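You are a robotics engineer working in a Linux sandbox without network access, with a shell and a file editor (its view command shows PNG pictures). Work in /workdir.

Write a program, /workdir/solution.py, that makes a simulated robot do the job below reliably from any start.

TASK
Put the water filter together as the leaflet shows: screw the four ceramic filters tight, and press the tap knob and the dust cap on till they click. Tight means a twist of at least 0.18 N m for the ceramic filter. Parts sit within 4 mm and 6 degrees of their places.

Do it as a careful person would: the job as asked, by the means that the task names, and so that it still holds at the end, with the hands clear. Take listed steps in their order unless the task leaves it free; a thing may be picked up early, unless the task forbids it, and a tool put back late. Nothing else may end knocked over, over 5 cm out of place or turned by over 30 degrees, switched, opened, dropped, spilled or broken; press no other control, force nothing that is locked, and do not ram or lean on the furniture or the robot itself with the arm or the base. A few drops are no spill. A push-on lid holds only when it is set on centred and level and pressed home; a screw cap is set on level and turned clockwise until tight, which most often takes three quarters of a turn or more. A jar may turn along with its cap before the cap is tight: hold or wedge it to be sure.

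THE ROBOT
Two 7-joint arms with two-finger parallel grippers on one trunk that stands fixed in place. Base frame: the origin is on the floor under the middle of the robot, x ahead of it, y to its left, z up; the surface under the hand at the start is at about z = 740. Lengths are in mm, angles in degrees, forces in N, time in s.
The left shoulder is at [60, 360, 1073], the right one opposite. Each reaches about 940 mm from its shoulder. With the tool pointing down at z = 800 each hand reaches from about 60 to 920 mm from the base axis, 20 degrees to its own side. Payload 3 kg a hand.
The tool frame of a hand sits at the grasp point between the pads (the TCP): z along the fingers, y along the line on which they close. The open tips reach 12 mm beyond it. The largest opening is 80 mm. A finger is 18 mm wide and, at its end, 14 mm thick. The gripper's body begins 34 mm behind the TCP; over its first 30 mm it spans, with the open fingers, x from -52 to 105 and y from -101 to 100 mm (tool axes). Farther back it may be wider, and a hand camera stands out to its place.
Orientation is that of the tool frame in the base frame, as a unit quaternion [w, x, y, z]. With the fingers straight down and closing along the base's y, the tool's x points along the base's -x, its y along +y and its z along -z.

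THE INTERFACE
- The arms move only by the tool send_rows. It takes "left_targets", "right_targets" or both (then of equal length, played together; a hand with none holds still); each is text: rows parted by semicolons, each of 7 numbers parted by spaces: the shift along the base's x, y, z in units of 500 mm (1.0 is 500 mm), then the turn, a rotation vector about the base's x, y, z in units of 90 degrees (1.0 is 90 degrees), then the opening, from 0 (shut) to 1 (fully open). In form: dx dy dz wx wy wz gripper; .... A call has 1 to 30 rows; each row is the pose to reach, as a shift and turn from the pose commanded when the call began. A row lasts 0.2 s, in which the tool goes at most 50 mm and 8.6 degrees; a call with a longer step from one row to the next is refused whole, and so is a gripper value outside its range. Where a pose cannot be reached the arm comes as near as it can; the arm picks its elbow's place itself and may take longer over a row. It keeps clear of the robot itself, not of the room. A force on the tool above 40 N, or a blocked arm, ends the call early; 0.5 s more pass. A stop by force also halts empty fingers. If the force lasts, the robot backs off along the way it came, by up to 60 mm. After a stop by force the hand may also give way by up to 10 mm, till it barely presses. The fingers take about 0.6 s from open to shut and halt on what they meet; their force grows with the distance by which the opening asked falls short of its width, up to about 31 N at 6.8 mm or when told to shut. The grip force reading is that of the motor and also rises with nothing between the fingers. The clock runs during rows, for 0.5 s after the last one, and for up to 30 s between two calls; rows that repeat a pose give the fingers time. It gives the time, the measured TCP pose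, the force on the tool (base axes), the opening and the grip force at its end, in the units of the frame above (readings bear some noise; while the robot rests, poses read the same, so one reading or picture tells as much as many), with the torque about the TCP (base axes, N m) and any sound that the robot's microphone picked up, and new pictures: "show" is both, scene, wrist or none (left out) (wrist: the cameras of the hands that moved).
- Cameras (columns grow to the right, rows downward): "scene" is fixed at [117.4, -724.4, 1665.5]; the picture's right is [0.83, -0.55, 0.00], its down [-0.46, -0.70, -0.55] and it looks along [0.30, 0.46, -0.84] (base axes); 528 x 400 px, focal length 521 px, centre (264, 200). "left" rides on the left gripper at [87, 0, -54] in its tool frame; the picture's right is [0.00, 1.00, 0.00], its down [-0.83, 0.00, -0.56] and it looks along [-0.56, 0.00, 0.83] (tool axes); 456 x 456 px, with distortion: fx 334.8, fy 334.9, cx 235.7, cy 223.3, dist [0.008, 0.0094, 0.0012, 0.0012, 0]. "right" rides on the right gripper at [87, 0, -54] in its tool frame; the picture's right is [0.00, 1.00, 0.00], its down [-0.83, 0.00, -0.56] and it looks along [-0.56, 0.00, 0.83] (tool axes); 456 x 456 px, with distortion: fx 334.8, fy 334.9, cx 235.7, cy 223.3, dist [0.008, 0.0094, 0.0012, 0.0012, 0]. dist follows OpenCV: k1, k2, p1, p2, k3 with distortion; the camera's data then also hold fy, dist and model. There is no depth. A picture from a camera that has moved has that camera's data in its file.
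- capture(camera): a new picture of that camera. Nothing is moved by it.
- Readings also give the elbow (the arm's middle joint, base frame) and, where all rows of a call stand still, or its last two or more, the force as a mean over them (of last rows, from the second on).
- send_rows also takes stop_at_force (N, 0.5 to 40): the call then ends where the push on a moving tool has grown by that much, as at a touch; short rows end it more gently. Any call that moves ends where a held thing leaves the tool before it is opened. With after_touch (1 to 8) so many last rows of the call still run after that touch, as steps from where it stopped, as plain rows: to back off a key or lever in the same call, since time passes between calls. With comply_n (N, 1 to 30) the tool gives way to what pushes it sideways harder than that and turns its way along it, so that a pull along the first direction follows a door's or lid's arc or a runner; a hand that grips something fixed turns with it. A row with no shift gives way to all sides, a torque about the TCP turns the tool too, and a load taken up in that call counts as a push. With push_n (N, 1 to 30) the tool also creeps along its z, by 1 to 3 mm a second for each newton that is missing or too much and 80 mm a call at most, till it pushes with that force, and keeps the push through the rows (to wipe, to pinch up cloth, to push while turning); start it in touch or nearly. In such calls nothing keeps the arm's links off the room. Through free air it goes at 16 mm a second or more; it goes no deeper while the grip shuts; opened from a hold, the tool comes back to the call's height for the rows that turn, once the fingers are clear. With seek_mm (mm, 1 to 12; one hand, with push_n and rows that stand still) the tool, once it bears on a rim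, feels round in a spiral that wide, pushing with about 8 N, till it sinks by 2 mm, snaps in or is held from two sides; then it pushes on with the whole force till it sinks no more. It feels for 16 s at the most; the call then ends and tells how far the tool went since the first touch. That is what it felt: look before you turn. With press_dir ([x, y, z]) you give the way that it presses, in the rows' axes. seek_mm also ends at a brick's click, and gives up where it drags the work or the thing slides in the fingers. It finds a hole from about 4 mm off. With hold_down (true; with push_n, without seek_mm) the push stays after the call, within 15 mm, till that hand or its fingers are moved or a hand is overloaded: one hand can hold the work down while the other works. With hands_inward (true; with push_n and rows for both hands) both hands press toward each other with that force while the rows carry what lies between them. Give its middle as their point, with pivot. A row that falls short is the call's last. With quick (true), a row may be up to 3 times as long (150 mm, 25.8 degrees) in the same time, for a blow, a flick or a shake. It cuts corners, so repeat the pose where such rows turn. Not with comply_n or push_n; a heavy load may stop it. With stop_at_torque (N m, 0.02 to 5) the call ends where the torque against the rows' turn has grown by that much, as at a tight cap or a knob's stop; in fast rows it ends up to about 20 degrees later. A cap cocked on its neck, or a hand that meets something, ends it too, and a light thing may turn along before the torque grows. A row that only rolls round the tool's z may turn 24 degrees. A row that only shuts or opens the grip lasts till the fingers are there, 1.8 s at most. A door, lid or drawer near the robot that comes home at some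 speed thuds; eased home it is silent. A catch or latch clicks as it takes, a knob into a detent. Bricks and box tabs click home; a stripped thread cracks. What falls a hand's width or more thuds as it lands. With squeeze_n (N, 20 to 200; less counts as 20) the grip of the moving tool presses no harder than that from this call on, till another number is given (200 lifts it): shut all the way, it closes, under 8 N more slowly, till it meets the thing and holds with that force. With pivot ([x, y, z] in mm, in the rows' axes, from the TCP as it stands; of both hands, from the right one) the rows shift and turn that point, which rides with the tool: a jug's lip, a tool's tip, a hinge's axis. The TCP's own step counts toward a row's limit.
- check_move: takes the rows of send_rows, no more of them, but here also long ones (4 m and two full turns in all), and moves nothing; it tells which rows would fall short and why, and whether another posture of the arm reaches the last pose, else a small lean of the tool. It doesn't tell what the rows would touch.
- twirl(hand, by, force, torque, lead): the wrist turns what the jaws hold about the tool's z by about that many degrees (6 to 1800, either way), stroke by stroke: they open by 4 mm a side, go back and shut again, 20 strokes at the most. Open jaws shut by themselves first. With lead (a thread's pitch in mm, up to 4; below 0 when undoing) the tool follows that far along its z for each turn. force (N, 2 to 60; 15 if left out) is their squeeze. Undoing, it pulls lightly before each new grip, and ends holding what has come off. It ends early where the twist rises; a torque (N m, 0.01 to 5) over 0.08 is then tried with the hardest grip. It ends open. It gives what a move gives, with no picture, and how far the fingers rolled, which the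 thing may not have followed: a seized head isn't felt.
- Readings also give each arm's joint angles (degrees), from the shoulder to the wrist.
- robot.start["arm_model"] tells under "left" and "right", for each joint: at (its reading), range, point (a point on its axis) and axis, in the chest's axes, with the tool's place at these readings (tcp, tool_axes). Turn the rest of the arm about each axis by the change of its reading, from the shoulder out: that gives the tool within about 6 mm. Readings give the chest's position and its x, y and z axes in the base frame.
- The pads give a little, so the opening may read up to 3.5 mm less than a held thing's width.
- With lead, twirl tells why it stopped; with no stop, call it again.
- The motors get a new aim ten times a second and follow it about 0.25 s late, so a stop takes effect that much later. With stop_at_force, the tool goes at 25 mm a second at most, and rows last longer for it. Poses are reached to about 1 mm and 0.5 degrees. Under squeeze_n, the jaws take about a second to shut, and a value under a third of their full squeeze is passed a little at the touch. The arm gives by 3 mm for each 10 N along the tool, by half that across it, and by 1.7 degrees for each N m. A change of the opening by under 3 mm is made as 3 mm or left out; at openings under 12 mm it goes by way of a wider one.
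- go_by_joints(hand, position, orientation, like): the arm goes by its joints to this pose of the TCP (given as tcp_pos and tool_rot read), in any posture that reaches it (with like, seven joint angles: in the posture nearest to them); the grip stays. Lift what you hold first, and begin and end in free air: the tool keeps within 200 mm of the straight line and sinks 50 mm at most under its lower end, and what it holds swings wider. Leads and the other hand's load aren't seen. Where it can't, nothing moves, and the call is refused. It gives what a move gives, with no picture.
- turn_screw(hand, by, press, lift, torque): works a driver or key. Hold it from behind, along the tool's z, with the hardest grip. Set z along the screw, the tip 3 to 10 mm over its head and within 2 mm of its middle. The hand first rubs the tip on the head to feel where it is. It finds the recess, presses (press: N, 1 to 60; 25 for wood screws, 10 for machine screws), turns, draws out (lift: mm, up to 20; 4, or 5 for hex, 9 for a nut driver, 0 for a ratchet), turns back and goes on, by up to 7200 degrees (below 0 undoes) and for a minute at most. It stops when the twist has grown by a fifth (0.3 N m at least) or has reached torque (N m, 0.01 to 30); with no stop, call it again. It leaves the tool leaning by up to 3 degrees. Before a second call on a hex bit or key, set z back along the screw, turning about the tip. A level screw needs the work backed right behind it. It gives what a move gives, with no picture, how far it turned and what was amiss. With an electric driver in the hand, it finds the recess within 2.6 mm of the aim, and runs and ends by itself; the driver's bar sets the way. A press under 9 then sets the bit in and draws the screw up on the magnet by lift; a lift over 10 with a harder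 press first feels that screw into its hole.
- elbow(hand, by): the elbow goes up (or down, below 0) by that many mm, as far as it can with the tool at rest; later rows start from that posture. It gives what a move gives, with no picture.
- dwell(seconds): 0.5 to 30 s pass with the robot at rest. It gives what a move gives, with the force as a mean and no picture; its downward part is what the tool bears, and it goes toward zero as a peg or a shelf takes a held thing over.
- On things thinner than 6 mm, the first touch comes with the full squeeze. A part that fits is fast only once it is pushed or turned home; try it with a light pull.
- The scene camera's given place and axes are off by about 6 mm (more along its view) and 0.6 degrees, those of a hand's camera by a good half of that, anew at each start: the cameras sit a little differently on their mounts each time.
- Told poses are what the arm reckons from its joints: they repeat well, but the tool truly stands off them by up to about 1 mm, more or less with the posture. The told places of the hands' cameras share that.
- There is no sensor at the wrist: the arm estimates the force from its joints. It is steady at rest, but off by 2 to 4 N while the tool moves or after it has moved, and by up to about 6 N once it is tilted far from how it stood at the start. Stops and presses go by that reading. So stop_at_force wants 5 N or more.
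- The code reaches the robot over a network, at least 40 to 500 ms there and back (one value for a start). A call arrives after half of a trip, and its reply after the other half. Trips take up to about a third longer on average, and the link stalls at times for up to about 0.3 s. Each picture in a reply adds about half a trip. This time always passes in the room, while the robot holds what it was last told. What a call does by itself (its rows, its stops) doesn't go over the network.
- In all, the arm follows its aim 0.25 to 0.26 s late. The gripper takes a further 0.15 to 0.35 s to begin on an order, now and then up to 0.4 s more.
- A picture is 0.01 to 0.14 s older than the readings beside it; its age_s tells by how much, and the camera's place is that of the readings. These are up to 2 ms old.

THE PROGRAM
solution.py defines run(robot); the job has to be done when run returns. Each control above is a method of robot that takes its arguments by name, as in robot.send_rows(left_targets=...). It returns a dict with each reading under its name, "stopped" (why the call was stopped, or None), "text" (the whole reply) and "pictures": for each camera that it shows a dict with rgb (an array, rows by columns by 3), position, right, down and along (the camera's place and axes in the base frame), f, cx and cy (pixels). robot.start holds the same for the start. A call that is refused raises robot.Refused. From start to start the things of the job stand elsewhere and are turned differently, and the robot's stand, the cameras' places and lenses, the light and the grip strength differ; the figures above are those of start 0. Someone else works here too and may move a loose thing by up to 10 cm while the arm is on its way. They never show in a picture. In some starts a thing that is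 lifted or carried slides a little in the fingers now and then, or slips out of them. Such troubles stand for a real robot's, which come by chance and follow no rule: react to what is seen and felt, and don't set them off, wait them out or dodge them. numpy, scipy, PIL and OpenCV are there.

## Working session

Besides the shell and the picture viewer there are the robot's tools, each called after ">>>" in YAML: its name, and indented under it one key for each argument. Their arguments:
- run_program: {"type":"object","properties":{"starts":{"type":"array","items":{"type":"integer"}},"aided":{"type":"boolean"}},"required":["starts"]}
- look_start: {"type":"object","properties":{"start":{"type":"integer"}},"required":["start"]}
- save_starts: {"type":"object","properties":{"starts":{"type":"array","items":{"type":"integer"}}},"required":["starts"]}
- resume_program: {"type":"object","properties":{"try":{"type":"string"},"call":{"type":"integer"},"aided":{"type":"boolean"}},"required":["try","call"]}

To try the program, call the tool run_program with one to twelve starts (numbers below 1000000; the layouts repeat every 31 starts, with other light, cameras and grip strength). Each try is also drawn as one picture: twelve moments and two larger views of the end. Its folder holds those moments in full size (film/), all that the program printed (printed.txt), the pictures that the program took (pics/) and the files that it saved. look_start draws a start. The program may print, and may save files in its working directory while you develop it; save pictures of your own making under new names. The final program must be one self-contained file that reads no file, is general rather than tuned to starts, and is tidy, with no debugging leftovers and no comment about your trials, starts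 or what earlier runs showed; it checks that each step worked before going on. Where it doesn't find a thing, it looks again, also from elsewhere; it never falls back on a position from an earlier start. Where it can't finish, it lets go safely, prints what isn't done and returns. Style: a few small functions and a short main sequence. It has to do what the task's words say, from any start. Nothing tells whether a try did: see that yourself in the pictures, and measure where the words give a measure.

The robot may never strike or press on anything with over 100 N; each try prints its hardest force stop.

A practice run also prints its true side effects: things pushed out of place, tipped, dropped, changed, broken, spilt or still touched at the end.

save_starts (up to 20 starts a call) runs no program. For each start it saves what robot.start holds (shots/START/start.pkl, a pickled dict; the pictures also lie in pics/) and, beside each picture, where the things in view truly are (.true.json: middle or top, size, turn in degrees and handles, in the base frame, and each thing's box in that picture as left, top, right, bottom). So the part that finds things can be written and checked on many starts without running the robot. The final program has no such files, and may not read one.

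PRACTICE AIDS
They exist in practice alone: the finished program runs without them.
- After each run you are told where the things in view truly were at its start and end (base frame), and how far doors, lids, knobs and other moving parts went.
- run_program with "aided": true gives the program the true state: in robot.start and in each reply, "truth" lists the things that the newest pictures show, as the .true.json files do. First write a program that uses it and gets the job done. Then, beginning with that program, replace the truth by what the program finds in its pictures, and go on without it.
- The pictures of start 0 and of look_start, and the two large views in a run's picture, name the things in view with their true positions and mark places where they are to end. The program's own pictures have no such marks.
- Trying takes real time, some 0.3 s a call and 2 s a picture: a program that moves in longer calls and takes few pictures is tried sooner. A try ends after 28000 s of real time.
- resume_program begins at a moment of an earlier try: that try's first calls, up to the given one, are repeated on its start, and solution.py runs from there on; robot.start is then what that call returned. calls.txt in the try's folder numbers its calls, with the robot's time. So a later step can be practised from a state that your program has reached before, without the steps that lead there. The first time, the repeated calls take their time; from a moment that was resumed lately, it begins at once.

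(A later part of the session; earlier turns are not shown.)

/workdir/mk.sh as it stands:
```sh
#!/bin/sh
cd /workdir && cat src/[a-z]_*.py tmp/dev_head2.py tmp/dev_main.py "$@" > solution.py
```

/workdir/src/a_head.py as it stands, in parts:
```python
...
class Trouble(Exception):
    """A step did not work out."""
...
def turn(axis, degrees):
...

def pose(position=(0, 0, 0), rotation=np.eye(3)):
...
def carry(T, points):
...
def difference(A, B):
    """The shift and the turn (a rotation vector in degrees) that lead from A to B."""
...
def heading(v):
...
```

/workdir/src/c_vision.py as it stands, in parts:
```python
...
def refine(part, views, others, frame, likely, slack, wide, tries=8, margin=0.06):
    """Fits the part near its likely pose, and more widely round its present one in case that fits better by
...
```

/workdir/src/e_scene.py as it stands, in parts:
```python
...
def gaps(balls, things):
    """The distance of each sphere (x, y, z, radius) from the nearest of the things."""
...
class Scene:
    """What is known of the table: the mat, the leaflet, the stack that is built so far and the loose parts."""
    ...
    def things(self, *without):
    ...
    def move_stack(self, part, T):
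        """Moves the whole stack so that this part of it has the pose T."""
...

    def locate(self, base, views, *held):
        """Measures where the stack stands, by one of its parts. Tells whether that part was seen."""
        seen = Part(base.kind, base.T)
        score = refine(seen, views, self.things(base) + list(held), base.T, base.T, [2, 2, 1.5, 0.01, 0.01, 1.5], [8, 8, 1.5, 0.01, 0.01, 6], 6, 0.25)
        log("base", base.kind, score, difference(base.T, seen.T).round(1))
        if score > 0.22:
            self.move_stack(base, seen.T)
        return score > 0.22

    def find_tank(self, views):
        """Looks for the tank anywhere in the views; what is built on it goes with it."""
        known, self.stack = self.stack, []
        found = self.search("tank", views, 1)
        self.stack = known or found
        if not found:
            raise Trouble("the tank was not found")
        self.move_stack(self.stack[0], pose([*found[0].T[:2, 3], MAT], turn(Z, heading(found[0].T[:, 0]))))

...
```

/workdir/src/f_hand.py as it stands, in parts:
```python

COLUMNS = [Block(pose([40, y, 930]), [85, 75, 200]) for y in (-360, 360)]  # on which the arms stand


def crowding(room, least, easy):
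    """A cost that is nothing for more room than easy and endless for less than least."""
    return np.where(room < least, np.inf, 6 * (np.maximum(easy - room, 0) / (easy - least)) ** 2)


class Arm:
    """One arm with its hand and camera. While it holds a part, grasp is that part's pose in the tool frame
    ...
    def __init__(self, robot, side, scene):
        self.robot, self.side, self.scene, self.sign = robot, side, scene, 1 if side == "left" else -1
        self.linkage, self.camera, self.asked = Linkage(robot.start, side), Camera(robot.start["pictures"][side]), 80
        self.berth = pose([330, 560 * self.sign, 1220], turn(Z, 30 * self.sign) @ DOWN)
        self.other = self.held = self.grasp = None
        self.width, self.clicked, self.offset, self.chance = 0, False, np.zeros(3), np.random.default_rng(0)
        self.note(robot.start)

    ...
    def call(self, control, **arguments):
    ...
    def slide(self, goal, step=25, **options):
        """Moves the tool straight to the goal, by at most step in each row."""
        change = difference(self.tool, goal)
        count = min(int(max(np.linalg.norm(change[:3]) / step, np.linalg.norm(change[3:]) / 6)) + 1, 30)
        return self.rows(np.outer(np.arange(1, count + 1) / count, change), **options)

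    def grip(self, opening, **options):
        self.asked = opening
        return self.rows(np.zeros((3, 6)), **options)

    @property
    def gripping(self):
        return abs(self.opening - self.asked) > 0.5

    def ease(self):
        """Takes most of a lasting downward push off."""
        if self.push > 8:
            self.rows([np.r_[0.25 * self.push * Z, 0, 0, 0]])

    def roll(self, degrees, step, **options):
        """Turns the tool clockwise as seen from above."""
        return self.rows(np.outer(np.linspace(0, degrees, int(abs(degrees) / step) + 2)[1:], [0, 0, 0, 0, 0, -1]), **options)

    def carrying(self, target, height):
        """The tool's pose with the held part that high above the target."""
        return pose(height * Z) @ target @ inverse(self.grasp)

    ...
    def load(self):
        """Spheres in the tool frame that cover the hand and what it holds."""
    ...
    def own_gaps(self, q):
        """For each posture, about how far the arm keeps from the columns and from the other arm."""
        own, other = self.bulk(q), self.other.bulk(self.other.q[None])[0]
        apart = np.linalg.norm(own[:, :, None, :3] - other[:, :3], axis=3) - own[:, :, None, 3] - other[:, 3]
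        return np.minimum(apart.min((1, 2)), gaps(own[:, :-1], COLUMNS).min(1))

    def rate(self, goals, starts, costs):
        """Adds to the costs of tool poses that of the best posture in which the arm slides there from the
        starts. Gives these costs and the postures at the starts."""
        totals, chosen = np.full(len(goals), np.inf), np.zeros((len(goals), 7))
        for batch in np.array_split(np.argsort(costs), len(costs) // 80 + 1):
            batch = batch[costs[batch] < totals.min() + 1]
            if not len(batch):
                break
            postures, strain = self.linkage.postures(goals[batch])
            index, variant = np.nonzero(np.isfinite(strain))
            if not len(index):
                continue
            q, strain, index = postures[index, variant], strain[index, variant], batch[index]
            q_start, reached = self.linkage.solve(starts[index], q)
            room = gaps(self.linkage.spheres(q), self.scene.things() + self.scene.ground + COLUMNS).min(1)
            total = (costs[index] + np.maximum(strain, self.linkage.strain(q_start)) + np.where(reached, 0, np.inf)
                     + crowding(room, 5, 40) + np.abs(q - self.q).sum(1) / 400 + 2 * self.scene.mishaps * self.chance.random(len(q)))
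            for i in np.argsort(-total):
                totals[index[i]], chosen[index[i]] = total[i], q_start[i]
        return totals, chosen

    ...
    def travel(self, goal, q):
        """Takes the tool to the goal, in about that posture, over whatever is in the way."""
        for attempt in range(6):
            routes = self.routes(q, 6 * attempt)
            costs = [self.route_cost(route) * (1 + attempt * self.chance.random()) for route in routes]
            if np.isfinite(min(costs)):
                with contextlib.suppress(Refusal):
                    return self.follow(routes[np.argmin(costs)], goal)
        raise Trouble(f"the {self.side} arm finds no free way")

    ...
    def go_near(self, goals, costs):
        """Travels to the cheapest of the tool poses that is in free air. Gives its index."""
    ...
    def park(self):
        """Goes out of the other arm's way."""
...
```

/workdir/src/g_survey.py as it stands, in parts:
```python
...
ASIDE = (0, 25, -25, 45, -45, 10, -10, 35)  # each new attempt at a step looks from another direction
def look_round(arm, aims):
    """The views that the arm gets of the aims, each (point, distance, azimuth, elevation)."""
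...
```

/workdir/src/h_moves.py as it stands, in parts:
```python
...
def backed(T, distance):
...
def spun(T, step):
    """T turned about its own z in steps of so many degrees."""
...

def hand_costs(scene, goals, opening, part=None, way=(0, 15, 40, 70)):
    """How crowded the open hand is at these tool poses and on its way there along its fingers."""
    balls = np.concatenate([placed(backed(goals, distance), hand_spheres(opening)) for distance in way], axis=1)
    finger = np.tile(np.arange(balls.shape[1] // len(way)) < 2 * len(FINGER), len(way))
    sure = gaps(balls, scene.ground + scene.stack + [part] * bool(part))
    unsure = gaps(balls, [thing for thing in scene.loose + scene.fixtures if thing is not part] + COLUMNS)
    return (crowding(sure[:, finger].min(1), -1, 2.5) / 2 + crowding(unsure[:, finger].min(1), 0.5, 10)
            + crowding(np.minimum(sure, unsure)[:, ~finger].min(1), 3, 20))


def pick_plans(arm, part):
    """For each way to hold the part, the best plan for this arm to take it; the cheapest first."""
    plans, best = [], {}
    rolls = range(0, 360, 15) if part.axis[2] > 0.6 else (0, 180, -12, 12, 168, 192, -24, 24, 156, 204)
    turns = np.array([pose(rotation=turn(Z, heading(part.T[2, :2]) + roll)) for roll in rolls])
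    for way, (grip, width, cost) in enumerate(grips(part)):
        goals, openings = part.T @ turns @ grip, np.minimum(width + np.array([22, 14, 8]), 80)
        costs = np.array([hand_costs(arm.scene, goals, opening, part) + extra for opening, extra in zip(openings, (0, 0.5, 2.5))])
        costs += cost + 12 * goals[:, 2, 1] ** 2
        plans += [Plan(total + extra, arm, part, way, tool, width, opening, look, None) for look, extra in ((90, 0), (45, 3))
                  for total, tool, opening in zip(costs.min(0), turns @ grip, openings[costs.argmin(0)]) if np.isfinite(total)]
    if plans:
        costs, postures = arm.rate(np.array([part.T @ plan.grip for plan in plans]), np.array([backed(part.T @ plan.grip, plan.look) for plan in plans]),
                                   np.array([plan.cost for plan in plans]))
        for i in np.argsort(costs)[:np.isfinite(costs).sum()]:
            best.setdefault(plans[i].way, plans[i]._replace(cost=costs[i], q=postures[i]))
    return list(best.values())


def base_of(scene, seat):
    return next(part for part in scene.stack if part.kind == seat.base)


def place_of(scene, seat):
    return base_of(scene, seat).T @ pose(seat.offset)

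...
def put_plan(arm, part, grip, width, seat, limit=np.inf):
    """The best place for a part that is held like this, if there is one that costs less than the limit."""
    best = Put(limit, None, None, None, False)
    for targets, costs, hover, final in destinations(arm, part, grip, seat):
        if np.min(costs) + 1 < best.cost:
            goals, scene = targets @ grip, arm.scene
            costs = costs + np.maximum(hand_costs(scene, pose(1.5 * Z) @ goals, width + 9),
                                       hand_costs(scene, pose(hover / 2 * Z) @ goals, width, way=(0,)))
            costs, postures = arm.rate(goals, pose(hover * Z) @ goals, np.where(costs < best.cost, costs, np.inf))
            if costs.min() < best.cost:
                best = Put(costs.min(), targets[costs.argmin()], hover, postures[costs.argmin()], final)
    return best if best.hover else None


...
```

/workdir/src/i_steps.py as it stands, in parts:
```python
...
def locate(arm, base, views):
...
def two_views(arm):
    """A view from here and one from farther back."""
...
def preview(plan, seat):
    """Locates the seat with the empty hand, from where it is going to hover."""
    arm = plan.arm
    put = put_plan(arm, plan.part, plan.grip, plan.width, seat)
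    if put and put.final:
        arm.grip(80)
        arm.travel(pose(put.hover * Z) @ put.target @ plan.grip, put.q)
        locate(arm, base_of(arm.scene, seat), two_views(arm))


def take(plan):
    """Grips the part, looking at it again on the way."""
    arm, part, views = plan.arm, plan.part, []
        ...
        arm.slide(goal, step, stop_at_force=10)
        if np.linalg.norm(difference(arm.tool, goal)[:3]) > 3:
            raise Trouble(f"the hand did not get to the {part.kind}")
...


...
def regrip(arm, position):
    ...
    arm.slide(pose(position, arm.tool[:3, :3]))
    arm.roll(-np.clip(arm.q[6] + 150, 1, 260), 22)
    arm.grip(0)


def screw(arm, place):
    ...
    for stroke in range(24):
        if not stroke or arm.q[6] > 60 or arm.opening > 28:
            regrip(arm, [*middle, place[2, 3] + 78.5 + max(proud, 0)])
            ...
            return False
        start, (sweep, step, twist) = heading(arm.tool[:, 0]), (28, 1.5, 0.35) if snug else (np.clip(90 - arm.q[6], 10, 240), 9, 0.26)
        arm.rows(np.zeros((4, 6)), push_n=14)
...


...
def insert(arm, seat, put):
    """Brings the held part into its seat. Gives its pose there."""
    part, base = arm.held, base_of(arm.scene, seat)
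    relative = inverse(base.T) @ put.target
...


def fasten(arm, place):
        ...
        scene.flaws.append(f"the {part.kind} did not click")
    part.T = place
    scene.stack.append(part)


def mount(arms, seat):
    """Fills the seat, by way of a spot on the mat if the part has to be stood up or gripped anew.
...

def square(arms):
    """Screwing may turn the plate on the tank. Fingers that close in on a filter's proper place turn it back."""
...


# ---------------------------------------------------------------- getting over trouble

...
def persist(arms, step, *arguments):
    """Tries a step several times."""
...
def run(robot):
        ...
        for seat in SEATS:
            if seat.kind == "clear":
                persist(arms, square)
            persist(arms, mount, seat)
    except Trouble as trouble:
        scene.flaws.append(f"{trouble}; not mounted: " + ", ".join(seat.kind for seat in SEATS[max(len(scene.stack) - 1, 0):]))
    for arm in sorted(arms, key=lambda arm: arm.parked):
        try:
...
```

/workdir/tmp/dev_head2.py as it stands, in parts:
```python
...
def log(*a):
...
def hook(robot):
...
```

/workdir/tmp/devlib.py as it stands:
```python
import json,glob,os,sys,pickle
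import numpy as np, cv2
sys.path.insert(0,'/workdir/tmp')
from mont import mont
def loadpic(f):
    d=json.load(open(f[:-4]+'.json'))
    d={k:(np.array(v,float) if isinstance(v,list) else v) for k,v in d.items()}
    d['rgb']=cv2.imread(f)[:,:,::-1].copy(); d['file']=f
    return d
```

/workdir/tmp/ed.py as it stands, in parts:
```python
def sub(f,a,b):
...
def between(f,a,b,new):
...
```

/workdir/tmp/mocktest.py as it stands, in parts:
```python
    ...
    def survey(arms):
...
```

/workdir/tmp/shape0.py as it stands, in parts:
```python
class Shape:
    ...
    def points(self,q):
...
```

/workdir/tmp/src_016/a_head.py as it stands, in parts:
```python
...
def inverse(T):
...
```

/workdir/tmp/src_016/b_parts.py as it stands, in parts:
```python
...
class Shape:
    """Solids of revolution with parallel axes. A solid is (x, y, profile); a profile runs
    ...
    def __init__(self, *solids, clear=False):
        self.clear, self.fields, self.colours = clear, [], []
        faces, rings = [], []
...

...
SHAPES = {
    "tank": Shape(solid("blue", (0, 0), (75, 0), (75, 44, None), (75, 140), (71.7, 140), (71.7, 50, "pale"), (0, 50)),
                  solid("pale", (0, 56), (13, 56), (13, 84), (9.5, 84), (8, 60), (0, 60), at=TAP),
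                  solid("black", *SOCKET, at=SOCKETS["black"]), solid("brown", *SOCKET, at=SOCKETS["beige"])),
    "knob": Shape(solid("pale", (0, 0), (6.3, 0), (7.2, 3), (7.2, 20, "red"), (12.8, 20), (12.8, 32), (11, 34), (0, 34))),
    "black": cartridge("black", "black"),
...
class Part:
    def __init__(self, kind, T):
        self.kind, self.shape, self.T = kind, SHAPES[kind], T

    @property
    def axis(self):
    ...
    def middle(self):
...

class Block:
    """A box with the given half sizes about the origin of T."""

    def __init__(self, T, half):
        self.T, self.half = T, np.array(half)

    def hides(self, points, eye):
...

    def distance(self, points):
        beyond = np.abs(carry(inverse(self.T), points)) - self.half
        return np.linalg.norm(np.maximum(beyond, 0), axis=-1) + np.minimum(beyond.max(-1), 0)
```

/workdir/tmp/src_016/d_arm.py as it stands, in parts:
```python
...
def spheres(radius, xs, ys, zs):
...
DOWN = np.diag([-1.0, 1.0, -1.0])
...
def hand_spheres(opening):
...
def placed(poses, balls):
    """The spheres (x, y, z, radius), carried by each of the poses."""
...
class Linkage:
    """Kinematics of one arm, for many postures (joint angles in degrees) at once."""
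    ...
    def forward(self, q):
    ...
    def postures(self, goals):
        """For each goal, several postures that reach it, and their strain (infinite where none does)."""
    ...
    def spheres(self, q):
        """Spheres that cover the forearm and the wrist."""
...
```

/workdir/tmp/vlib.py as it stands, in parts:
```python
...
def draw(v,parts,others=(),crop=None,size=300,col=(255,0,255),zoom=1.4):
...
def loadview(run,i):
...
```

View /workdir/tmp/a.png

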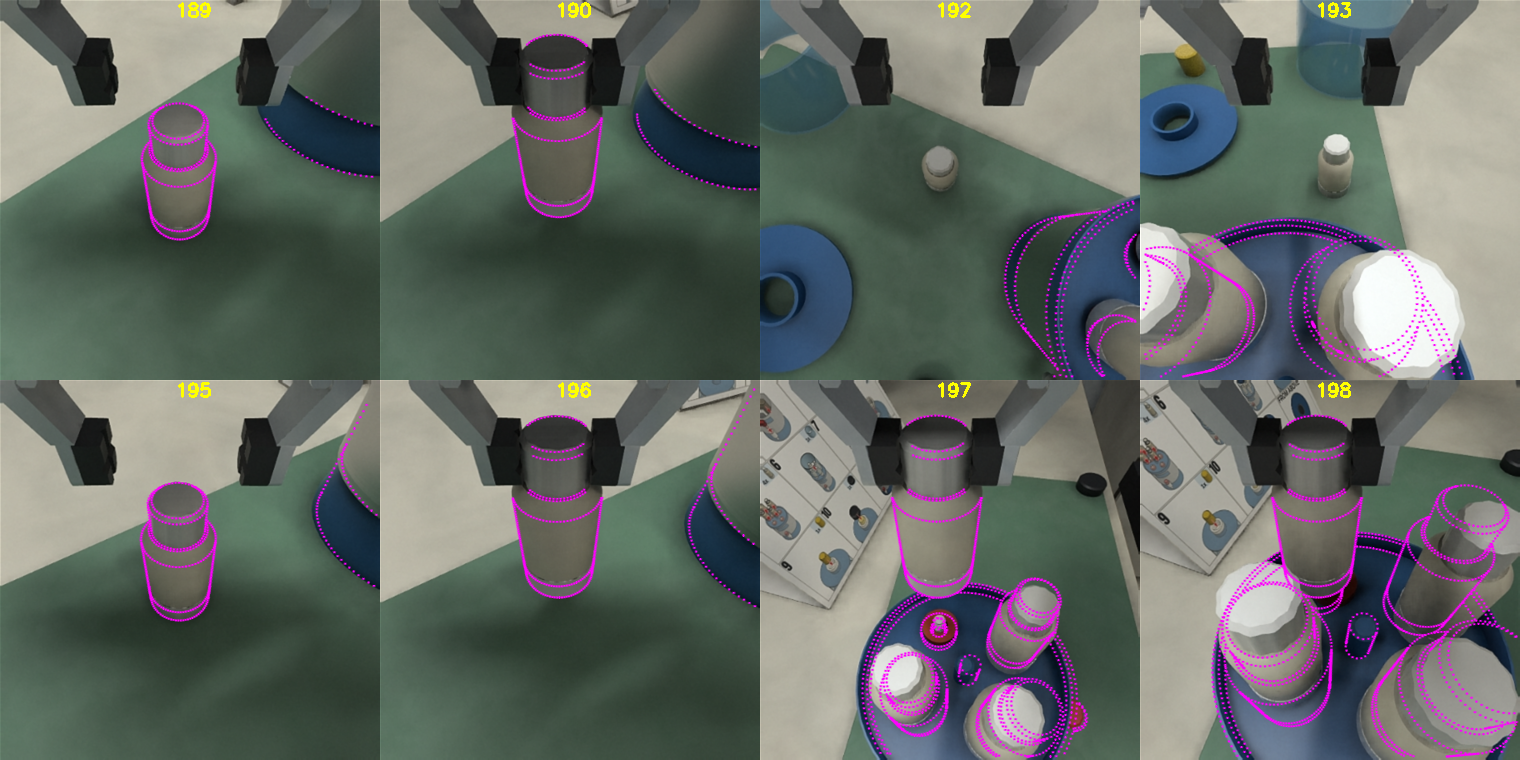

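```bash
cd /workdir && cat > tmp/mv.py <<'EOF'
import sys;sys.path.insert(0,'/workdir/tmp')
from vlib import *
# mv.py size cols run:i,j run:k ...
size,cols=int(sys.argv[1]),int(sys.argv[2]);ims=[]
for a in sys.argv[3:]:
    r,idx=a.split(':')
    for i in map(int,idx.split(',')):
        v=loadview(r,abs(i));ps=([v.held] if v.held else [])+[p for p in v.parts if np.linalg.norm(p.middle-v.eye)<400]
        im=draw(v,ps if i>=0 else [],size=size);cv2.putText(im,r[-2:]+':'+str(i),(size//2-30,16),0,.6,(0,255,255),2);ims.append(im)
ims+=[0*ims[0]]*(-len(ims)%cols)
cv2.imwrite('/workdir/tmp/a.png',np.vstack([np.hstack(ims[i:i+cols]) for i in range(0,len(ims),cols)]))
EOF
python3 tmp/mv.py 360 4 022_start64:60,70,71,137 022_start67:43,44 022_start69:20,21
```

```text
(no output)
```

View /workdir/tmp/a.png

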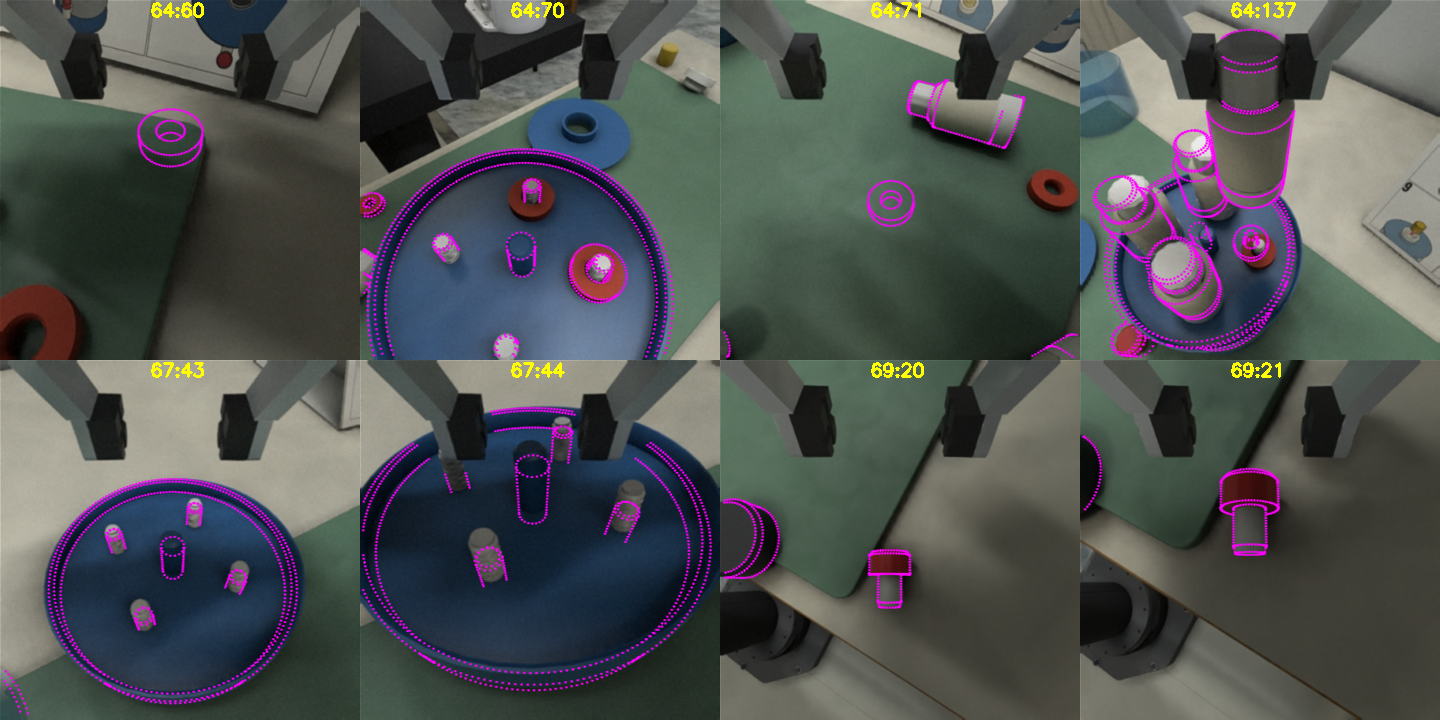

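```bash
cd /workdir && cat > tmp/exp4.py <<'EOF'

def run(robot):
    hook(robot)
    scene = Scene()
    R, L = arms = Arm(robot, "right", scene), Arm(robot, "left", scene)
    R.other, L.other = L, R
    survey(arms)
    rng = np.random.default_rng(1)
    def go(arm, q):
        T = arm.linkage.forward(np.array([q], float))[0][0]
        try:
            r = arm.call("go_by_joints", hand=arm.side, position=T[:3, 3].tolist(), like=list(map(float, q)), orientation=np.roll(Rotation.from_matrix(T[:3, :3]).as_quat(), 1).tolist())
            return 2 if r["stopped"] else 1
        except Trouble as e:
            return 0
    def check(arm, goal):
        ch = difference(arm.tool, goal)
        text = " ".join(f"{v:.5f}" for v in (*ch / np.repeat([500, 90], 3), 1))
        try: return robot.check_move(**{arm.side + "_targets": text})["text"][:200]
        except robot.Refused as e: return "refused " + str(e)
    out = []
    def samples(arm, n, lo, hi):
        G = []
        for _ in range(n):
            p = rng.uniform((190, -520, 840), (400, -160, 1020))
            G.append(pose(p, turn(turn(Z, rng.uniform(0, 360)) @ X, rng.uniform(0, 45)) @ turn(Z, rng.uniform(0, 360)) @ DOWN))
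        G = np.array(G); q, s = arm.linkage.postures(G); q = q[np.arange(n), s.argmin(1)][s.min(1) < 14]
        balls = np.concatenate([placed(arm.linkage.forward(q)[0], hand_spheres(80)), arm.linkage.spheres(q)], axis=1)
        d = (np.linalg.norm(np.dstack([balls[..., :2] - (60, -360), np.maximum(balls[..., 2] - 1073, 0)]), axis=2) - balls[..., 3]).min(1)
        ok = (d > lo) & (d < hi) & ((balls[..., 2] - balls[..., 3]).min(1) > 835)
        return q[ok]
    R.park()
    for q in samples(L, 900, 95, 200)[:110]:
        home = np.array([40, 10, 5, 100, 0, 70, q[6]])
        if np.abs(L.q - home)[:6].max() > 12: go(L, home)
        r = go(L, q); out.append(("left", q, r, L.q.copy(), R.q.copy(), ""))
    go(L, [30, 5, 5, 100, 0, 70, 0]); L.park()
    for q in samples(R, 900, 70, 180)[:90]:
        home = np.array([q[0] / 2, 0, q[2] / 2, 125, q[4] / 2, 55, q[6]])
        if np.abs(R.q - home)[:6].max() > 25: go(R, home)
        r = go(R, q); out.append(("right", q, r, R.q.copy(), L.q.copy(), ""))
    pickle.dump((out, {k: robot.start[k] for k in ("arm_model", "chest position", "chest axes")}), open("self.pkl", "wb"))
    print(len(out), [sum(o[2] == k for o in out if o[0] == s) for s in ("left", "right") for k in (0, 1, 2)])
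EOF
./mk.sh tmp/exp4.py
```

```text
(no output)
```

>>> run_program:
  starts: [69]
  aided: true

```text
start 69: the program ran to its end; ended at 1136 s after 373 calls; force stops 0; side effects: none; picture: runs/024_start69/film.png
truly, at the start (base frame, mm): steel filter tank middle [572.0, 20.0, 819.0], turned -90.0 degrees; black cartridge middle [578.0, -281.0, 789.0], turned 179.0 degrees; beige cartridge middle [445.0, -136.0, 789.0], turned -11.0 degrees; blue filter plate middle [665.0, 220.0, 769.0], turned -91.0 degrees; red rubber washer middle [369.0, 22.0, 753.0], turned -169.0 degrees; red rubber washer middle [389.0, -265.0, 753.0], turned 161.0 degrees; red rubber washer middle [638.0, -168.0, 753.0], turned -73.0 degrees; red rubber washer middle [612.0, -339.0, 753.0], turned 28.0 degrees; clear upper tank middle [672.0, 409.0, 798.0], turned -84.0 degrees; blue filter lid middle [442.0, 310.0, 762.0], turned -90.0 degrees; white filler cup middle [483.0, 181.0, 762.0], turned -124.0 degrees; yellow felt plug middle [545.0, 516.0, 757.0], turned -177.0 degrees; red tap knob middle [381.0, -459.0, 753.0], turned -152.0 degrees; ceramic filter middle [386.0, -39.0, 767.0], turned 123.0 degrees; ceramic filter middle [575.0, -114.0, 767.0], turned 107.0 degrees; ceramic filter middle [689.0, -91.0, 767.0], turned 95.0 degrees
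truly, at the end (base frame, mm): steel filter tank middle [572.0, 20.0, 819.0], turned -90.0 degrees; black cartridge middle [578.0, -281.0, 789.0], turned 179.0 degrees; beige cartridge middle [445.0, -136.0, 789.0], turned -11.0 degrees; blue filter plate middle [665.0, 220.0, 769.0], turned -91.0 degrees; red rubber washer middle [369.0, 22.0, 753.0], turned -169.0 degrees; red rubber washer middle [389.0, -265.0, 753.0], turned 161.0 degrees; red rubber washer middle [638.0, -168.0, 753.0], turned -73.0 degrees; red rubber washer middle [612.0, -339.0, 753.0], turned 28.0 degrees; clear upper tank middle [672.0, 409.0, 798.0], turned -84.0 degrees; blue filter lid middle [442.0, 310.0, 762.0], turned -90.0 degrees; white filler cup middle [483.0, 181.0, 762.0], turned -124.0 degrees; red tap knob middle [381.0, -459.0, 753.0], turned -152.0 degrees; ceramic filter middle [386.0, -39.0, 767.0], turned 123.0 degrees; ceramic filter middle [575.0, -114.0, 767.0], turned 107.0 degrees; ceramic filter middle [689.0, -91.0, 767.0], turned 95.0 degrees; ceramic filter middle [596.0, -415.0, 767.0], turned -46.0 degrees
200 [30, 80, 0, 2, 88, 0]
```

```bash
cd /workdir; cat > tmp/t10.py <<'EOF'
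from vlib import *
np.set_printoptions(suppress=True,linewidth=170,precision=0)
out,start=pickle.load(open('/workdir/runs/024_start69/self.pkl','rb'))
K={s:Linkage(start,s) for s in('left','right')}
def feats(side,q,qo):
    k=K[side];q=np.array([q],float);hand=placed(k.forward(q)[0],hand_spheres(80))[0];links=k.spheres(q)[0];balls=np.r_[hand,links]
    _,P,A=K['right'].forward(np.array([qo if side=='left' else q[0]]));S=P[0,1];E=P[0,3]
    col=np.linalg.norm(np.c_[balls[:,:2]-S[:2],np.maximum(balls[:,2]-S[2],0)],axis=1)-balls[:,3]
    sh=np.linalg.norm(balls[:,:3]-S,axis=1)-balls[:,3]
    i=col.argmin()
    return col.min(),sh.min(),balls[i,:3]-S,i-len(hand)
if __name__=='__main__':
  print(K['right'].points)
  rows=[(feats(s,q,qo),r,s,np.abs(q-qa).max()) for s,q,r,qa,qo,_ in out]
  for side in('left','right'):
    rr=sorted([x for x in rows if x[2]==side],key=lambda x:x[0][0])
    print(side,''.join('%d%s '%(x[0][0],'X' if x[1]==0 else ('' if x[3]<8 else '~')) for x in rr))
    print(side,''.join('%d%s '%(x[0][1],'X' if x[1]==0 else '') for x in sorted(rr,key=lambda x:x[0][1])))
    for x in rr:
        if x[1]==0: print('  ',round(x[0][0]),round(x[0][1]),x[0][2],x[0][3],end=';')
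    print()
  qo=[-23,-41,-10,133,-6,87,0]
  for q in ([65,39,10,85,-8,56,-5],[77,44,-1,87,-32,47,98],[66,39,8,96,-7,47,13],[74,36,-2,84,2,60,-6],[51,43,38,75,-50,78,86],[52,37,24,97,-17,50,-68]): print(feats('left',q,qo))
  print(feats('right',[63,-85,-42,168,-41,110,5],qo))
  print(K['right'].forward(np.array([[67,22,11,117,-68,90,-37.]]))[1])
EOF
cd tmp && python3 t10.py
```

```text
[[  60. -360. 1073.]
 [  60. -360. 1073.]
 [  22. -361. 1387.]
 [ 104. -357. 1396.]
 [ 468. -340. 1248.]
 [ 468. -340. 1248.]
 [ 555. -336. 1142.]]
left 95X 96X 99X 99X 99X 100X 101X 103 104 104 107X 107X 108X 108X 111 114 116 117X 117X 117 119 120 120X 122 123 123 125X 125X 127X 129X 130 131X 132 133 136 136 137 137 138X 138X 140X 140X 140 140 140 141 143 143X 143 143X 143 144 146X 150 153X 153 153 154X 157 158 158 159X 160 161 161 164 164 165 166 167 167 168 169 170 172 173 173 174 174 175X 175 176 176 177 177 178 178 179 179 179 180 181 181 182 183 185 185 186 187 188 188 189 191 191 191 192 193 194 194 199 
left 95X 96X 101X 106 107X 107 108X 109X 116 116X 117X 118X 119 125X 126X 126 127X 127X 127 129X 132X 133 134 135X 135X 136 137 138X 138X 140X 140X 140 140 143X 145 145X 146X 148 148 149 151 153X 153 154X 154 154 154 156X 157 158 159 159X 159 160 161 161 162 162 164 164 165 165 166 167 169 169 170 172 173 174 174 175X 176 177 177 178 178 179 179 179 180 180 181 181 181 183 184X 185 187 187 187 187 188 190 191 192 192 192 193 194 199 201 204 207 209 210 211 214 217 229 
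   95 95 [146.  46.   4.] 5;   96 96 [108.  41.  17.] -1;   99 107 [108. -18. -52.] -47;   99 128 [ 109.    5. -102.] -62;   100 119 [  78.   77. -161.] -62;   100 117 [ 97.  52. -74.] -47;   101 101 [125.  97.  14.] 5;   107 126 [ 115.  -19. -130.] -48;   107 109 [ 74. 106. -38.] -31;   108 117 [128. -22. -75.] -15;   108 108 [ 96. -85.  22.] -15;   117 136 [ 126.  -18. -153.] -47;   117 135 [128.   9. -81.] -11;   121 132 [ 128.  -66. -143.] -5;   125 126 [133.  67. -10.] -5;   126 176 [ 142.   43. -142.] -5;   127 127 [138.  70.  -9.] -2;   130 130 [140.  34. 120.] 5;   131 146 [152.  21. -93.] -15;   138 138 [173.  85.  34.] 5;   139 139 [157.  98.  66.] 5;   140 140 [193.  43.  18.] 5;   140 140 [186.  41.  54.] 5;   143 143 [187.  74.  -7.] 5;   144 157 [149.  43. -80.] -14;   147 147 [ 72. 175.  34.] -7;   154 154 [161. 113.  79.] 5;   154 154 [187.  94.  35.] 5;   160 160 [193.  96.  30.] 5;   175 184 [136. 128. -91.] -14;
right 100 101 103 103 105 107 110 112 112 112 114 116X 125 132X 135 136 136 139 141 141 143 143 143 144 144 146 146 147 147 147 148 149 149 149 149 149 150 150 150 150 150 150 151 151 152 152 152 152 153 153 153 153 154 154 154 154 155 155 156 156 157 157 158 158 158 158 159 159 159 160 160 161 161 163 163 163 163 163~ 164 164 165 166 166 167 167 167 168 168 168 172 
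right 100 101 103 103 105 107 110 112 112 112 115 116X 125 132X 135 136 136 139 141 141 143 143 143 144 146 146 147 147 147 148 149 149 149 149 149 149 150 150 150 150 150 151 152 152 152 152 153 153 153 153 153 154 154 154 154 155 155 155 156 156 157 157 158 158 158 158 159 159 159 160 160 161 161 163 163 163 163 163 164 164 165 166 166 167 167 167 168 168 168 172 
   116 116 [133. -92.  57.] 6;   132 132 [132.  94.  93.] 6;
(np.float64(112.4387655237785), np.float64(124.68928071950154), array([132.,  25., -70.]), np.int64(-31))
(np.float64(85.99557080757435), np.float64(86.20027199306685), array([129.,  28.,  -7.]), np.int64(-6))
(np.float64(109.66291173227245), np.float64(151.71481031329589), array([ 126.,   37., -141.]), np.int64(-31))
(np.float64(116.15504132073235), np.float64(120.56807363965919), array([137.,  21., -57.]), np.int64(-32))
(np.float64(114.12084568300838), np.float64(122.69161433494318), array([130.,  43., -49.]), np.int64(-5))
(np.float64(159.73398417957839), np.float64(169.15506576865948), array([ 159.,   61., -135.]), np.int64(-14))
(np.float64(119.92097490594026), np.float64(119.92097490594026), array([ 56., -57., 155.]), np.int64(6))
[[[  60. -360. 1073.]
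  [  60. -360. 1073.]
  [ 106. -251. 1366.]
  [ 121. -176. 1336.]
  [ 175.  136. 1102.]
  [ 175.  136. 1102.]
  [ 271.  143. 1003.]]]
```

```bash
cd /workdir && python3 - <<'EOF'
import collections
L=[l.split() for l in open('runs/022_start69/calls.txt')]
t=0;S=collections.Counter();N=collections.Counter()
for l in L:
    S[l[3]]+=float(l[1])-t;N[l[3]]+=1;t=float(l[1])
print(t,{k:(round(v),N[k]) for k,v in S.items()})
import re
marks=[(l.split("'")[1],int(l.split()[-1])) for l in open('runs/022_start69/log.txt') if '==' in l]
print([(k,round(float(L[c-1][1]))) for k,c in marks])
EOF
ps aux --sort=-%cpu | head -5; cat tmp/mock.py | head -60
```

```text
1677.8 {'go_by_joints': (668, 267), 'capture': (41, 172), 'send_rows': (970, 390)}
[('knob', 96), ('knob', 160), ('knob', 196), ('beige', 254), ('black', 298), ('plate', 341), ('washer', 397), ('washer', 444), ('washer', 488), ('washer', 527), ('filter', 570), ('filter', 744), ('filter', 965), ('filter', 1044), ('filter', 1214), ('filter', 1233), ('filter', 1257), ('filter', 1311)]
USER       PID %CPU %MEM    VSZ   RSS TTY      STAT START   TIME COMMAND
root         1  0.3  0.3  66280 13644 ?        S<Ll 16:46   1:26 /process_api --firecracker-init --addr 0.0.0.0:2024 --max-ws-buffer-size 32768 --block-local-connections --log-vsock-port 5002 --control-vsock-port 5001 --listen-vsock-port 2024 --tcp-readiness-only --auth-required
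root      6042  0.2  0.0      0     0 ?        I    22:58   0:01 [kdamond.0]
root      3862  0.0  0.0      0     0 ?        I    20:00   0:01 [kworker/0:2-virtio_vsock]
import sys,pickle,glob,json,copy
import numpy as np
from scipy.spatial.transform import Rotation
class Mock:
    class Refused(Exception): pass
    def __init__(s,G,layout):
        s.G=G;s.start=pickle.load(open(f'/workdir/shots/{layout}/start.pkl','rb'));s.o={k:v for k,v in s.start.items()};s.n=0
        s.L={h:G['Linkage'](s.start,h) for h in('left','right')};s.width={'left':0,'right':0}
    def T(s,h): return s.G['pose'](s.o[h+'_tcp_pos'],Rotation.from_quat(s.o[h+'_tool_rot'],scalar_first=True).as_matrix())
    def set(s,h,T,q):
        q,ok=s.L[h].solve(T[None],np.array([q],float))
        if not ok[0]: print('   mock: unreachable',h,T[:3,3].round(),q.round())
        s.o[h+'_tcp_pos']=T[:3,3].tolist();s.o[h+'_tool_rot']=Rotation.from_matrix(T[:3,:3]).as_quat(scalar_first=True).tolist();s.o[h+'_joint angles']=q[0].tolist()
    def go_by_joints(s,hand,position,orientation,like):
        s.n+=1;s.set(hand,s.G['pose'](position,Rotation.from_quat(orientation,scalar_first=True).as_matrix()),like);return dict(s.o)
    def send_rows(s,**k):
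        s.n+=1
        for h in('left','right'):
            if h+'_targets' in k:
                R=np.array([[float(x) for x in r.split()] for r in k[h+'_targets'].split(';')]);r=R[-1]
                D=np.diff(np.r_[np.zeros((1,7)),R],axis=0)
                if len(R)>30 or np.linalg.norm(D[:,:3],axis=1).max()*500>50 or np.linalg.norm(D[:,3:6],axis=1).max()*90>8.6: raise s.Refused('rows')
                s.set(h,s.G['moved'](s.T(h),r[:3]*500,r[3:6]*90),s.o[h+'_joint angles']);s.o[h+'_opening']=max(r[6]*80,s.width[h])
        return dict(s.o)
    def capture(s,camera):
        p=dict(s.start['pictures'][camera]);return dict(pictures={camera:p})
```

```bash
cd /workdir && cat tmp/ed.py && python3 - <<'EOF'
import sys;sys.path.insert(0,'/workdir/tmp')
from ed import *
B,E,F,H,I='src/b_parts.py','src/e_scene.py','src/f_hand.py','src/h_moves.py','src/i_steps.py'
sub(B,'self.clear, self.fields, self.colours = clear, [], []','self.solids, self.clear, self.fields, self.colours = solids, clear, [], []')
sub(B,'''    def __init__(self, kind, T):
        self.kind, self.shape, self.T = kind, SHAPES[kind], T
''','''    def __init__(self, kind, T, shape=None):
        self.kind, self.shape, self.T = kind, shape or SHAPES[kind], T
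''')
sub(B,'''    """A box with the given half sizes about the origin of T."""

    def __init__(self, T, half):
        self.T, self.half = T, np.array(half)
''','''    """A box with the given half sizes about the origin of T, and a margin to be kept round it."""

    def __init__(self, T, half, margin=0):
        self.T, self.half, self.margin = T, np.array(half), margin
''')
sub(B,'np.minimum(beyond.max(-1), 0)\n','np.minimum(beyond.max(-1), 0) - self.margin\n')
between(E,'    def locate(self, base','    def find_tank','''    def locate(self, base, views, *held):
        """Measures where the stack stands, by one of its parts and those on top of it. Tells whether they were seen."""
        members = [part for part in self.stack[self.stack.index(base):] if part.shape.clear == base.shape.clear]
        seen = Part(base.kind, base.T, joined(members))
        score = refine(seen, views, self.things(*members) + list(held), base.T, base.T,
                       [2, 2, 1.5, 0.01, 0.01, 2], [7, 7, 1.5, 0.01, 0.01, 6], 8, 0.15)
        log("base", base.kind, score, difference(base.T, seen.T).round(1))
        if score > 0.25:
            self.move_stack(base, seen.T)
        return score > 0.25

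''')
sub(B,'''class Block:''','''def joined(parts):
    """The shape of upright parts taken together, in the frame of the first."""
    return Shape(*[(x + dx, y + dy, [(r, h + z, colour) for r, h, colour in profile])
                   for part in parts for x, y, z in carry(inverse(parts[0].T), [part.T[:3, 3]])
                   for dx, dy, profile in part.shape.solids], clear=parts[0].shape.clear)


class Block:''')
sub(F,'''COLUMNS = [Block(pose([40, y, 930]), [85, 75, 200]) for y in (-360, 360)]  # on which the arms stand


''','''
''')
sub(F,'''        self.other = self.held = self.grasp = None
''','''        self.columns = [Block(pose(self.linkage.points[1] * (1, side, 1) - 170 * Z), [0, 0, 170], margin)
                        for side, margin in ((1, 80), (-1, 148))]  # the two arms stand on these
        self.other, self.held, self.grasp, self.barred = None, None, None, []
''')
sub(F,'gaps(own[:, :-1], COLUMNS)','gaps(own[:, :-1], self.columns)')
sub(F,'self.scene.ground + COLUMNS).min(1)\n            total','self.scene.ground + self.columns).min(1)\n            total')
sub(F,'''2 * self.scene.mishaps * self.chance.random(len(q)))
''','''2 * self.scene.mishaps * self.chance.random(len(q))
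                     + sum(30 * (np.abs(q_start - barred).max(1) < 20) for barred in self.barred))
''')
sub(F,'self.scene.ground + COLUMNS).min(1)\n        costs','self.scene.ground + self.columns).min(1)\n        costs')
sub(F,'''        raise Trouble(f"the {self.side} arm finds no free way")''','''        self.barred.append(q)
        raise Trouble(f"the {self.side} arm finds no free way")''')
sub(F,'''    def carrying(self''','''    @property
    def leeway(self):
        """How far the wrist may still turn clockwise, out of its whole SWEEP."""
        return SWEEP / 2 + self.sign * (self.q[6] - (self.linkage.low[6] + self.linkage.high[6]) / 2)

    def carrying(self''')
sub(F,'''def crowding(''','''SWEEP = 250


def crowding(''')
sub(H,'def hand_costs(scene, goals','def hand_costs(arm, goals')
sub(H,'''    finger = np.tile(''','''    scene, finger = arm.scene, np.tile(''')
sub(H,'if thing is not part] + COLUMNS)','if thing is not part] + arm.columns)')
sub(H,'hand_costs(arm.scene, goals, opening, part)','hand_costs(arm, goals, opening, part)')
sub(H,'''            goals, scene = targets @ grip, arm.scene
            costs = costs + np.maximum(hand_costs(scene, pose(1.5 * Z) @ goals, width + 9),
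                                       hand_costs(scene, pose(hover''','''            goals = targets @ grip
            costs = costs + np.maximum(hand_costs(arm, pose(1.5 * Z) @ goals, width + 9),
                                       hand_costs(arm, pose(hover''')
sub(I,'arm.roll(-np.clip(arm.q[6] + 150, 1, 260), 22)','arm.roll(-np.clip(SWEEP - arm.leeway, 1, 270), 22)')
sub(I,'arm.q[6] > 60 or','arm.leeway < 30 or')
sub(I,'(np.clip(90 - arm.q[6], 10, 240), 9, 0.26)','(np.clip(arm.leeway, 10, SWEEP), 9, 0.26)')
sub(I,'''difference(arm.tool, goal)[:3]) > 3:''','''difference(arm.tool, goal)[:3]) > (3 if part.axis[2] > 0.6 else 8):''')
sub(I,'''    part.T = place
    scene.stack.append(part)
''','''    part.T = place
    scene.stack.append(part)
    if part.kind == "filter":
        scene.locate(named(scene, "plate"), two_views(arm))
''')
between(I,'def square(arms)','# ---------------------------------------------------------------- getting over','''def skew(arm):
    """How far the tank, told by its knob, is turned against the plate."""
    scene = arm.scene
    tank, knob = named(scene, "tank"), named(scene, "knob")
    toward = heading(tank.middle - knob.middle) + ASIDE[scene.mishaps]
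    views = look_round(arm, [(carry(tank.T, (45, 0, 130)), 280, toward + aside, 66) for aside in (-70, 70)])
    if len(views) < 2:
        raise Trouble("the hand cannot look round the tap")
    locate(arm, named(scene, "plate"), views)
    seen = Part("knob", knob.T)
    score = refine(seen, views, scene.things(knob), tank.T, knob.T, [0.5, 0.1, 1, 0.01, 0.01, 3], [0.5, 0.1, 1, 0.01, 0.01, 9], 12)
    log("skew", score, difference(knob.T, seen.T).round(1))
    if score < 0.3:
        raise Trouble("the knob is not seen on the tap")
    return difference(knob.T, seen.T)[5]


def square(arms):
    """Screwing turns the plate a little on the tank. Two fingers between the filters' heads turn it back."""
    arm = min(arms, key=lambda arm: arm.parked)
    plate, play = named(arm.scene, "plate"), 14.5  # the fingers turn so far before they meet the heads
    arm.grip(59)
    for _ in range(3):
        if abs(degrees := skew(arm)) < 2:
            return
        goals = spun(plate.T @ pose(97 * Z, DOWN), 90)
        goal = goals[arm.go_near(backed(goals, 40), np.zeros(4))]
        arm.slide(goal, 5, stop_at_force=10)
        arm.roll(-degrees - np.copysign(play, degrees), 1.5, stop_at_force=15)
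        arm.scene.move_stack(plate, plate.T @ pose(rotation=turn(Z, degrees)))
        arm.roll(np.copysign(play, degrees), 5)
        arm.slide(backed(arm.tool, 40))
    arm.scene.flaws += ["the plate is not square on the tank"] * int(abs(skew(arm)) > 4)


''')
sub(H,'''def base_of(scene, seat):
    return next(part for part in scene.stack if part.kind == seat.base)


def place_of(scene, seat):
    return base_of(scene, seat).T''','''def named(scene, kind):
    return next(part for part in scene.stack if part.kind == kind)


def place_of(scene, seat):
    return named(scene, seat.base).T''')
sub(I,'base_of(arm.scene, seat), two','named(arm.scene, seat.base), two')
sub(I,'arm.held, base_of(arm.scene, seat)','arm.held, named(arm.scene, seat.base)')
sub(I,'''            if seat.kind == "clear":
                persist(arms, square)
''','''            if seat.kind == "clear":
                try:
                    persist(arms, square)
                except Trouble:
                    scene.flaws.append("the plate could not be checked for being square")
''')
EOF
grep -n "COLUMNS\|base_of" src/*.py tmp/dev_*.py tmp/t8.py; cat tmp/t8.py
```

```text
def sub(f,a,b):
    f='/workdir/'+f;s=open(f).read();assert s.count(a)==1,(f,a,s.count(a));open(f,'w').write(s.replace(a,b))
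def between(f,a,b,new):
    f='/workdir/'+f;s=open(f).read();i=s.index(a);j=s.index(b,i) if b else len(s);open(f,'w').write(s[:i]+new+s[j:])
from t4 import *
def diag(L,kind,near=None):
    sc,arms=layout(L)
    for p in [p for p in sc.loose if p.kind==kind and (near is None or np.linalg.norm(p.middle[:2]-near)<30)]:
        print(L,kind,p.middle.round(),'axis',p.axis.round(2),'mat',sc.mat.T[:2,3].round(),'tank',sc.stack[0].T[:2,3].round(),round(heading(sc.stack[0].T[:,0])))
        print('  near',[(o.kind,*(o.middle-p.middle)[:2].round().astype(int).tolist(),int(angle(o.axis,Z))) for o in sc.loose+sc.stack if o is not p and np.linalg.norm((o.middle-p.middle)[:2])<140+o.shape.radius])
        rolls = range(0, 360, 15) if p.axis[2] > 0.6 else (0, 180, -12, 12, 168, 192, -24, 24, 156, 204)
        turns = np.array([pose(rotation=turn(Z, heading(p.T[2, :2]) + roll)) for roll in rolls])
        print('  hand',[(int(round(heading([-g[2,2],-g[0,2]]))),round(float(hand_costs(sc,p.T@turns@g,w+8,p).min()),1)) for g,w,c in grips(p)][::3])
        for a in arms:
            pl=pick_plans(a,p)
            print('  ',a.side,[(int(round(angle(q.grip[:3,2],-Z))),round(float(q.cost),1)) for q in pl][:10])
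if __name__=='__main__':
    for x in sys.argv[1:]:
        L,k=x.split(':');diag(int(L),k)
```

```bash
cd /workdir && python3 - <<'EOF'
import sys;sys.path.insert(0,'/workdir/tmp')
from ed import *
sub('src/f_hand.py','''self.linkage.points[1] * (1, side, 1) - 170 * Z), [0, 0, 170], margin)
                        for side, margin''','''self.linkage.points[1] * (1, mirror, 1) - 170 * Z), [0, 0, 170], margin)
                        for mirror, margin''')
sub('tmp/t8.py','hand_costs(sc,','hand_costs(arms[int(p.middle[1]>0)],')
EOF
cat > tmp/t11.py <<'EOF'
from vlib import *
import time
np.set_printoptions(suppress=True,linewidth=170,precision=1)
LOGS=[]
def log(*a): LOGS.append(a)
import vlib;vlib.log=log
def scene_of(v):
    d=v.d['snap'];s=Scene();s.mat=Block(*d['mat']);s.fixtures=[Block(*b) for b in d['leaf']];s.stack=[Part(*p) for p in d['stack']];s.loose=[Part(*p) for p in d['loose']];return s
if __name__=='__main__':
  for a in sys.argv[1:]:
    r,idx=a.split(':')
    for i in map(int,idx.split(',')):
        v=loadview(r,i);s=scene_of(v);pl=named(s,'plate');t=[t for t in v.d['truth'] if t['name']=='blue filter plate']
        if not t: continue
        err=lambda:np.r_[pl.middle-t[0]['centre'],(heading(pl.T[:,0])-t[0]['yaw']+45)%90-45]
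        e0=err();t0=time.time();ok=s.locate(pl,[v],*[v.held]*bool(v.held))
        print(r[-2:],i,sum(p.kind=='filter' for p in s.stack),'before',e0,'after',err(),'%.2f %.1fs'%(LOGS[-1][2],time.time()-t0))
EOF
cd tmp; export OMP_NUM_THREADS=1 OPENBLAS_NUM_THREADS=1; python3 t11.py 022_start64:113,114,122,123,129,130,137,147,148 022_start68:166,167,179,180,192,197,198,206,207 022_start69:94,95,106,107,122,123,156,157
```

```text
64 113 1 before [ 0.5 -0.9 -0.1  2.8] after [ 0.6 -0.5 -0.1  0.5] 0.70 0.5s
64 114 2 before [ 2.7 -2.6 -0.4  1.3] after [ 2.7 -2.6 -0.4  1.3] 0.00 0.7s
64 122 2 before [ 0.7 -0.8 -1.1  0.6] after [ 0.4 -0.9 -0.5  0.5] 0.45 2.7s
64 123 2 before [-0.8  1.2  0.1 -0.7] after [-0.7  0.6  0.  -0.2] 0.49 2.3s
64 129 2 before [-0.8  1.2  0.1 -0.7] after [ 0.5 -0.6 -0.9 -0.3] 0.61 2.1s
64 130 3 before [-1.8  6.2  0.1  6.3] after [-1.8  6.2  0.1  6.3] 0.00 0.5s
64 137 3 before [-1.8  6.2  0.1  6.3] after [-1.5  2.2 -0.8  5.3] 0.33 2.0s
64 147 4 before [-2.4  1.  -0.8  3.5] after [ 0.8 -0.2 -0.6  0.2] 0.74 0.5s
64 148 4 before [-2.4  1.  -0.8  3.5] after [ 1.2 -0.7 -0.6  0.2] 0.70 0.5s
68 166 1 before [-0.9 -0.4 -0.3  6.1] after [-0.7 -0.  -1.   0.5] 0.48 1.5s
68 167 2 before [ 1.1 -0.3 -0.1  6.8] after [ 1.1 -0.3 -0.1  6.8] 0.00 0.3s
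68 179 2 before [-0.9  0.1 -0.6  6.7] after [-0.4  0.2 -0.4  4.4] 0.52 1.6s
68 180 3 before [-4.  -0.4  0.2  7.6] after [-4.  -0.4  0.2  7.6] 0.00 0.8s
68 192 3 before [-4.  -0.4  0.2  7.6] after [0.1 0.3 0.4 6.5] 0.46 1.7s
68 197 3 before [-4.  -0.4  0.2  7.6] after [-3.7 -0.3  0.1  6.2] 0.30 2.0s
68 198 3 before [ 0.9 -0.1  0.1 13.1] after [ 0.9 -0.1  0.1 13.1] 0.19 2.6s
68 206 3 before [ 0.4 -0.1  0.7 13.1] after [ 0.1  0.1  0.9 11.1] 0.39 1.8s
68 207 3 before [ 0.1  0.1  0.9 13.5] after [ 0.1  0.   1.5 13.4] 0.26 2.5s
69 94 0 before [-0.8 -0.6  0.2  0.5] after [-0.6 -0.4  0.4  0.4] 0.61 1.0s
69 95 1 before [-0.8 -1.5  0.8  2.3] after [-0.8 -1.5  0.8  2.3] 0.00 0.4s
69 106 1 before [-0.8 -1.5  0.8  2.3] after [-1.6 -0.5 -0.1 -0.1] 0.72 0.3s
69 107 1 before [-1.7 -0.4  0.3  0.2] after [-1.3 -0.8 -0.2 -0.2] 0.62 1.6s
69 122 2 before [-1.6 -2.7  0.2  0.6] after [-1.1 -0.9 -0.5 -0.4] 0.71 0.4s
69 123 2 before [-1.5 -1.2  0.1 -0.2] after [-1.1 -0.9 -0.1 -0.4] 0.66 0.4s
69 156 4 before [-2.7 -1.5  0.2 -0.7] after [-1.1 -0.7 -0.7  0.3] 0.75 0.5s
69 157 4 before [-2.7 -1.5  0.2 -0.7] after [-0.9 -0.7 -0.7  0.3] 0.68 0.5s
```

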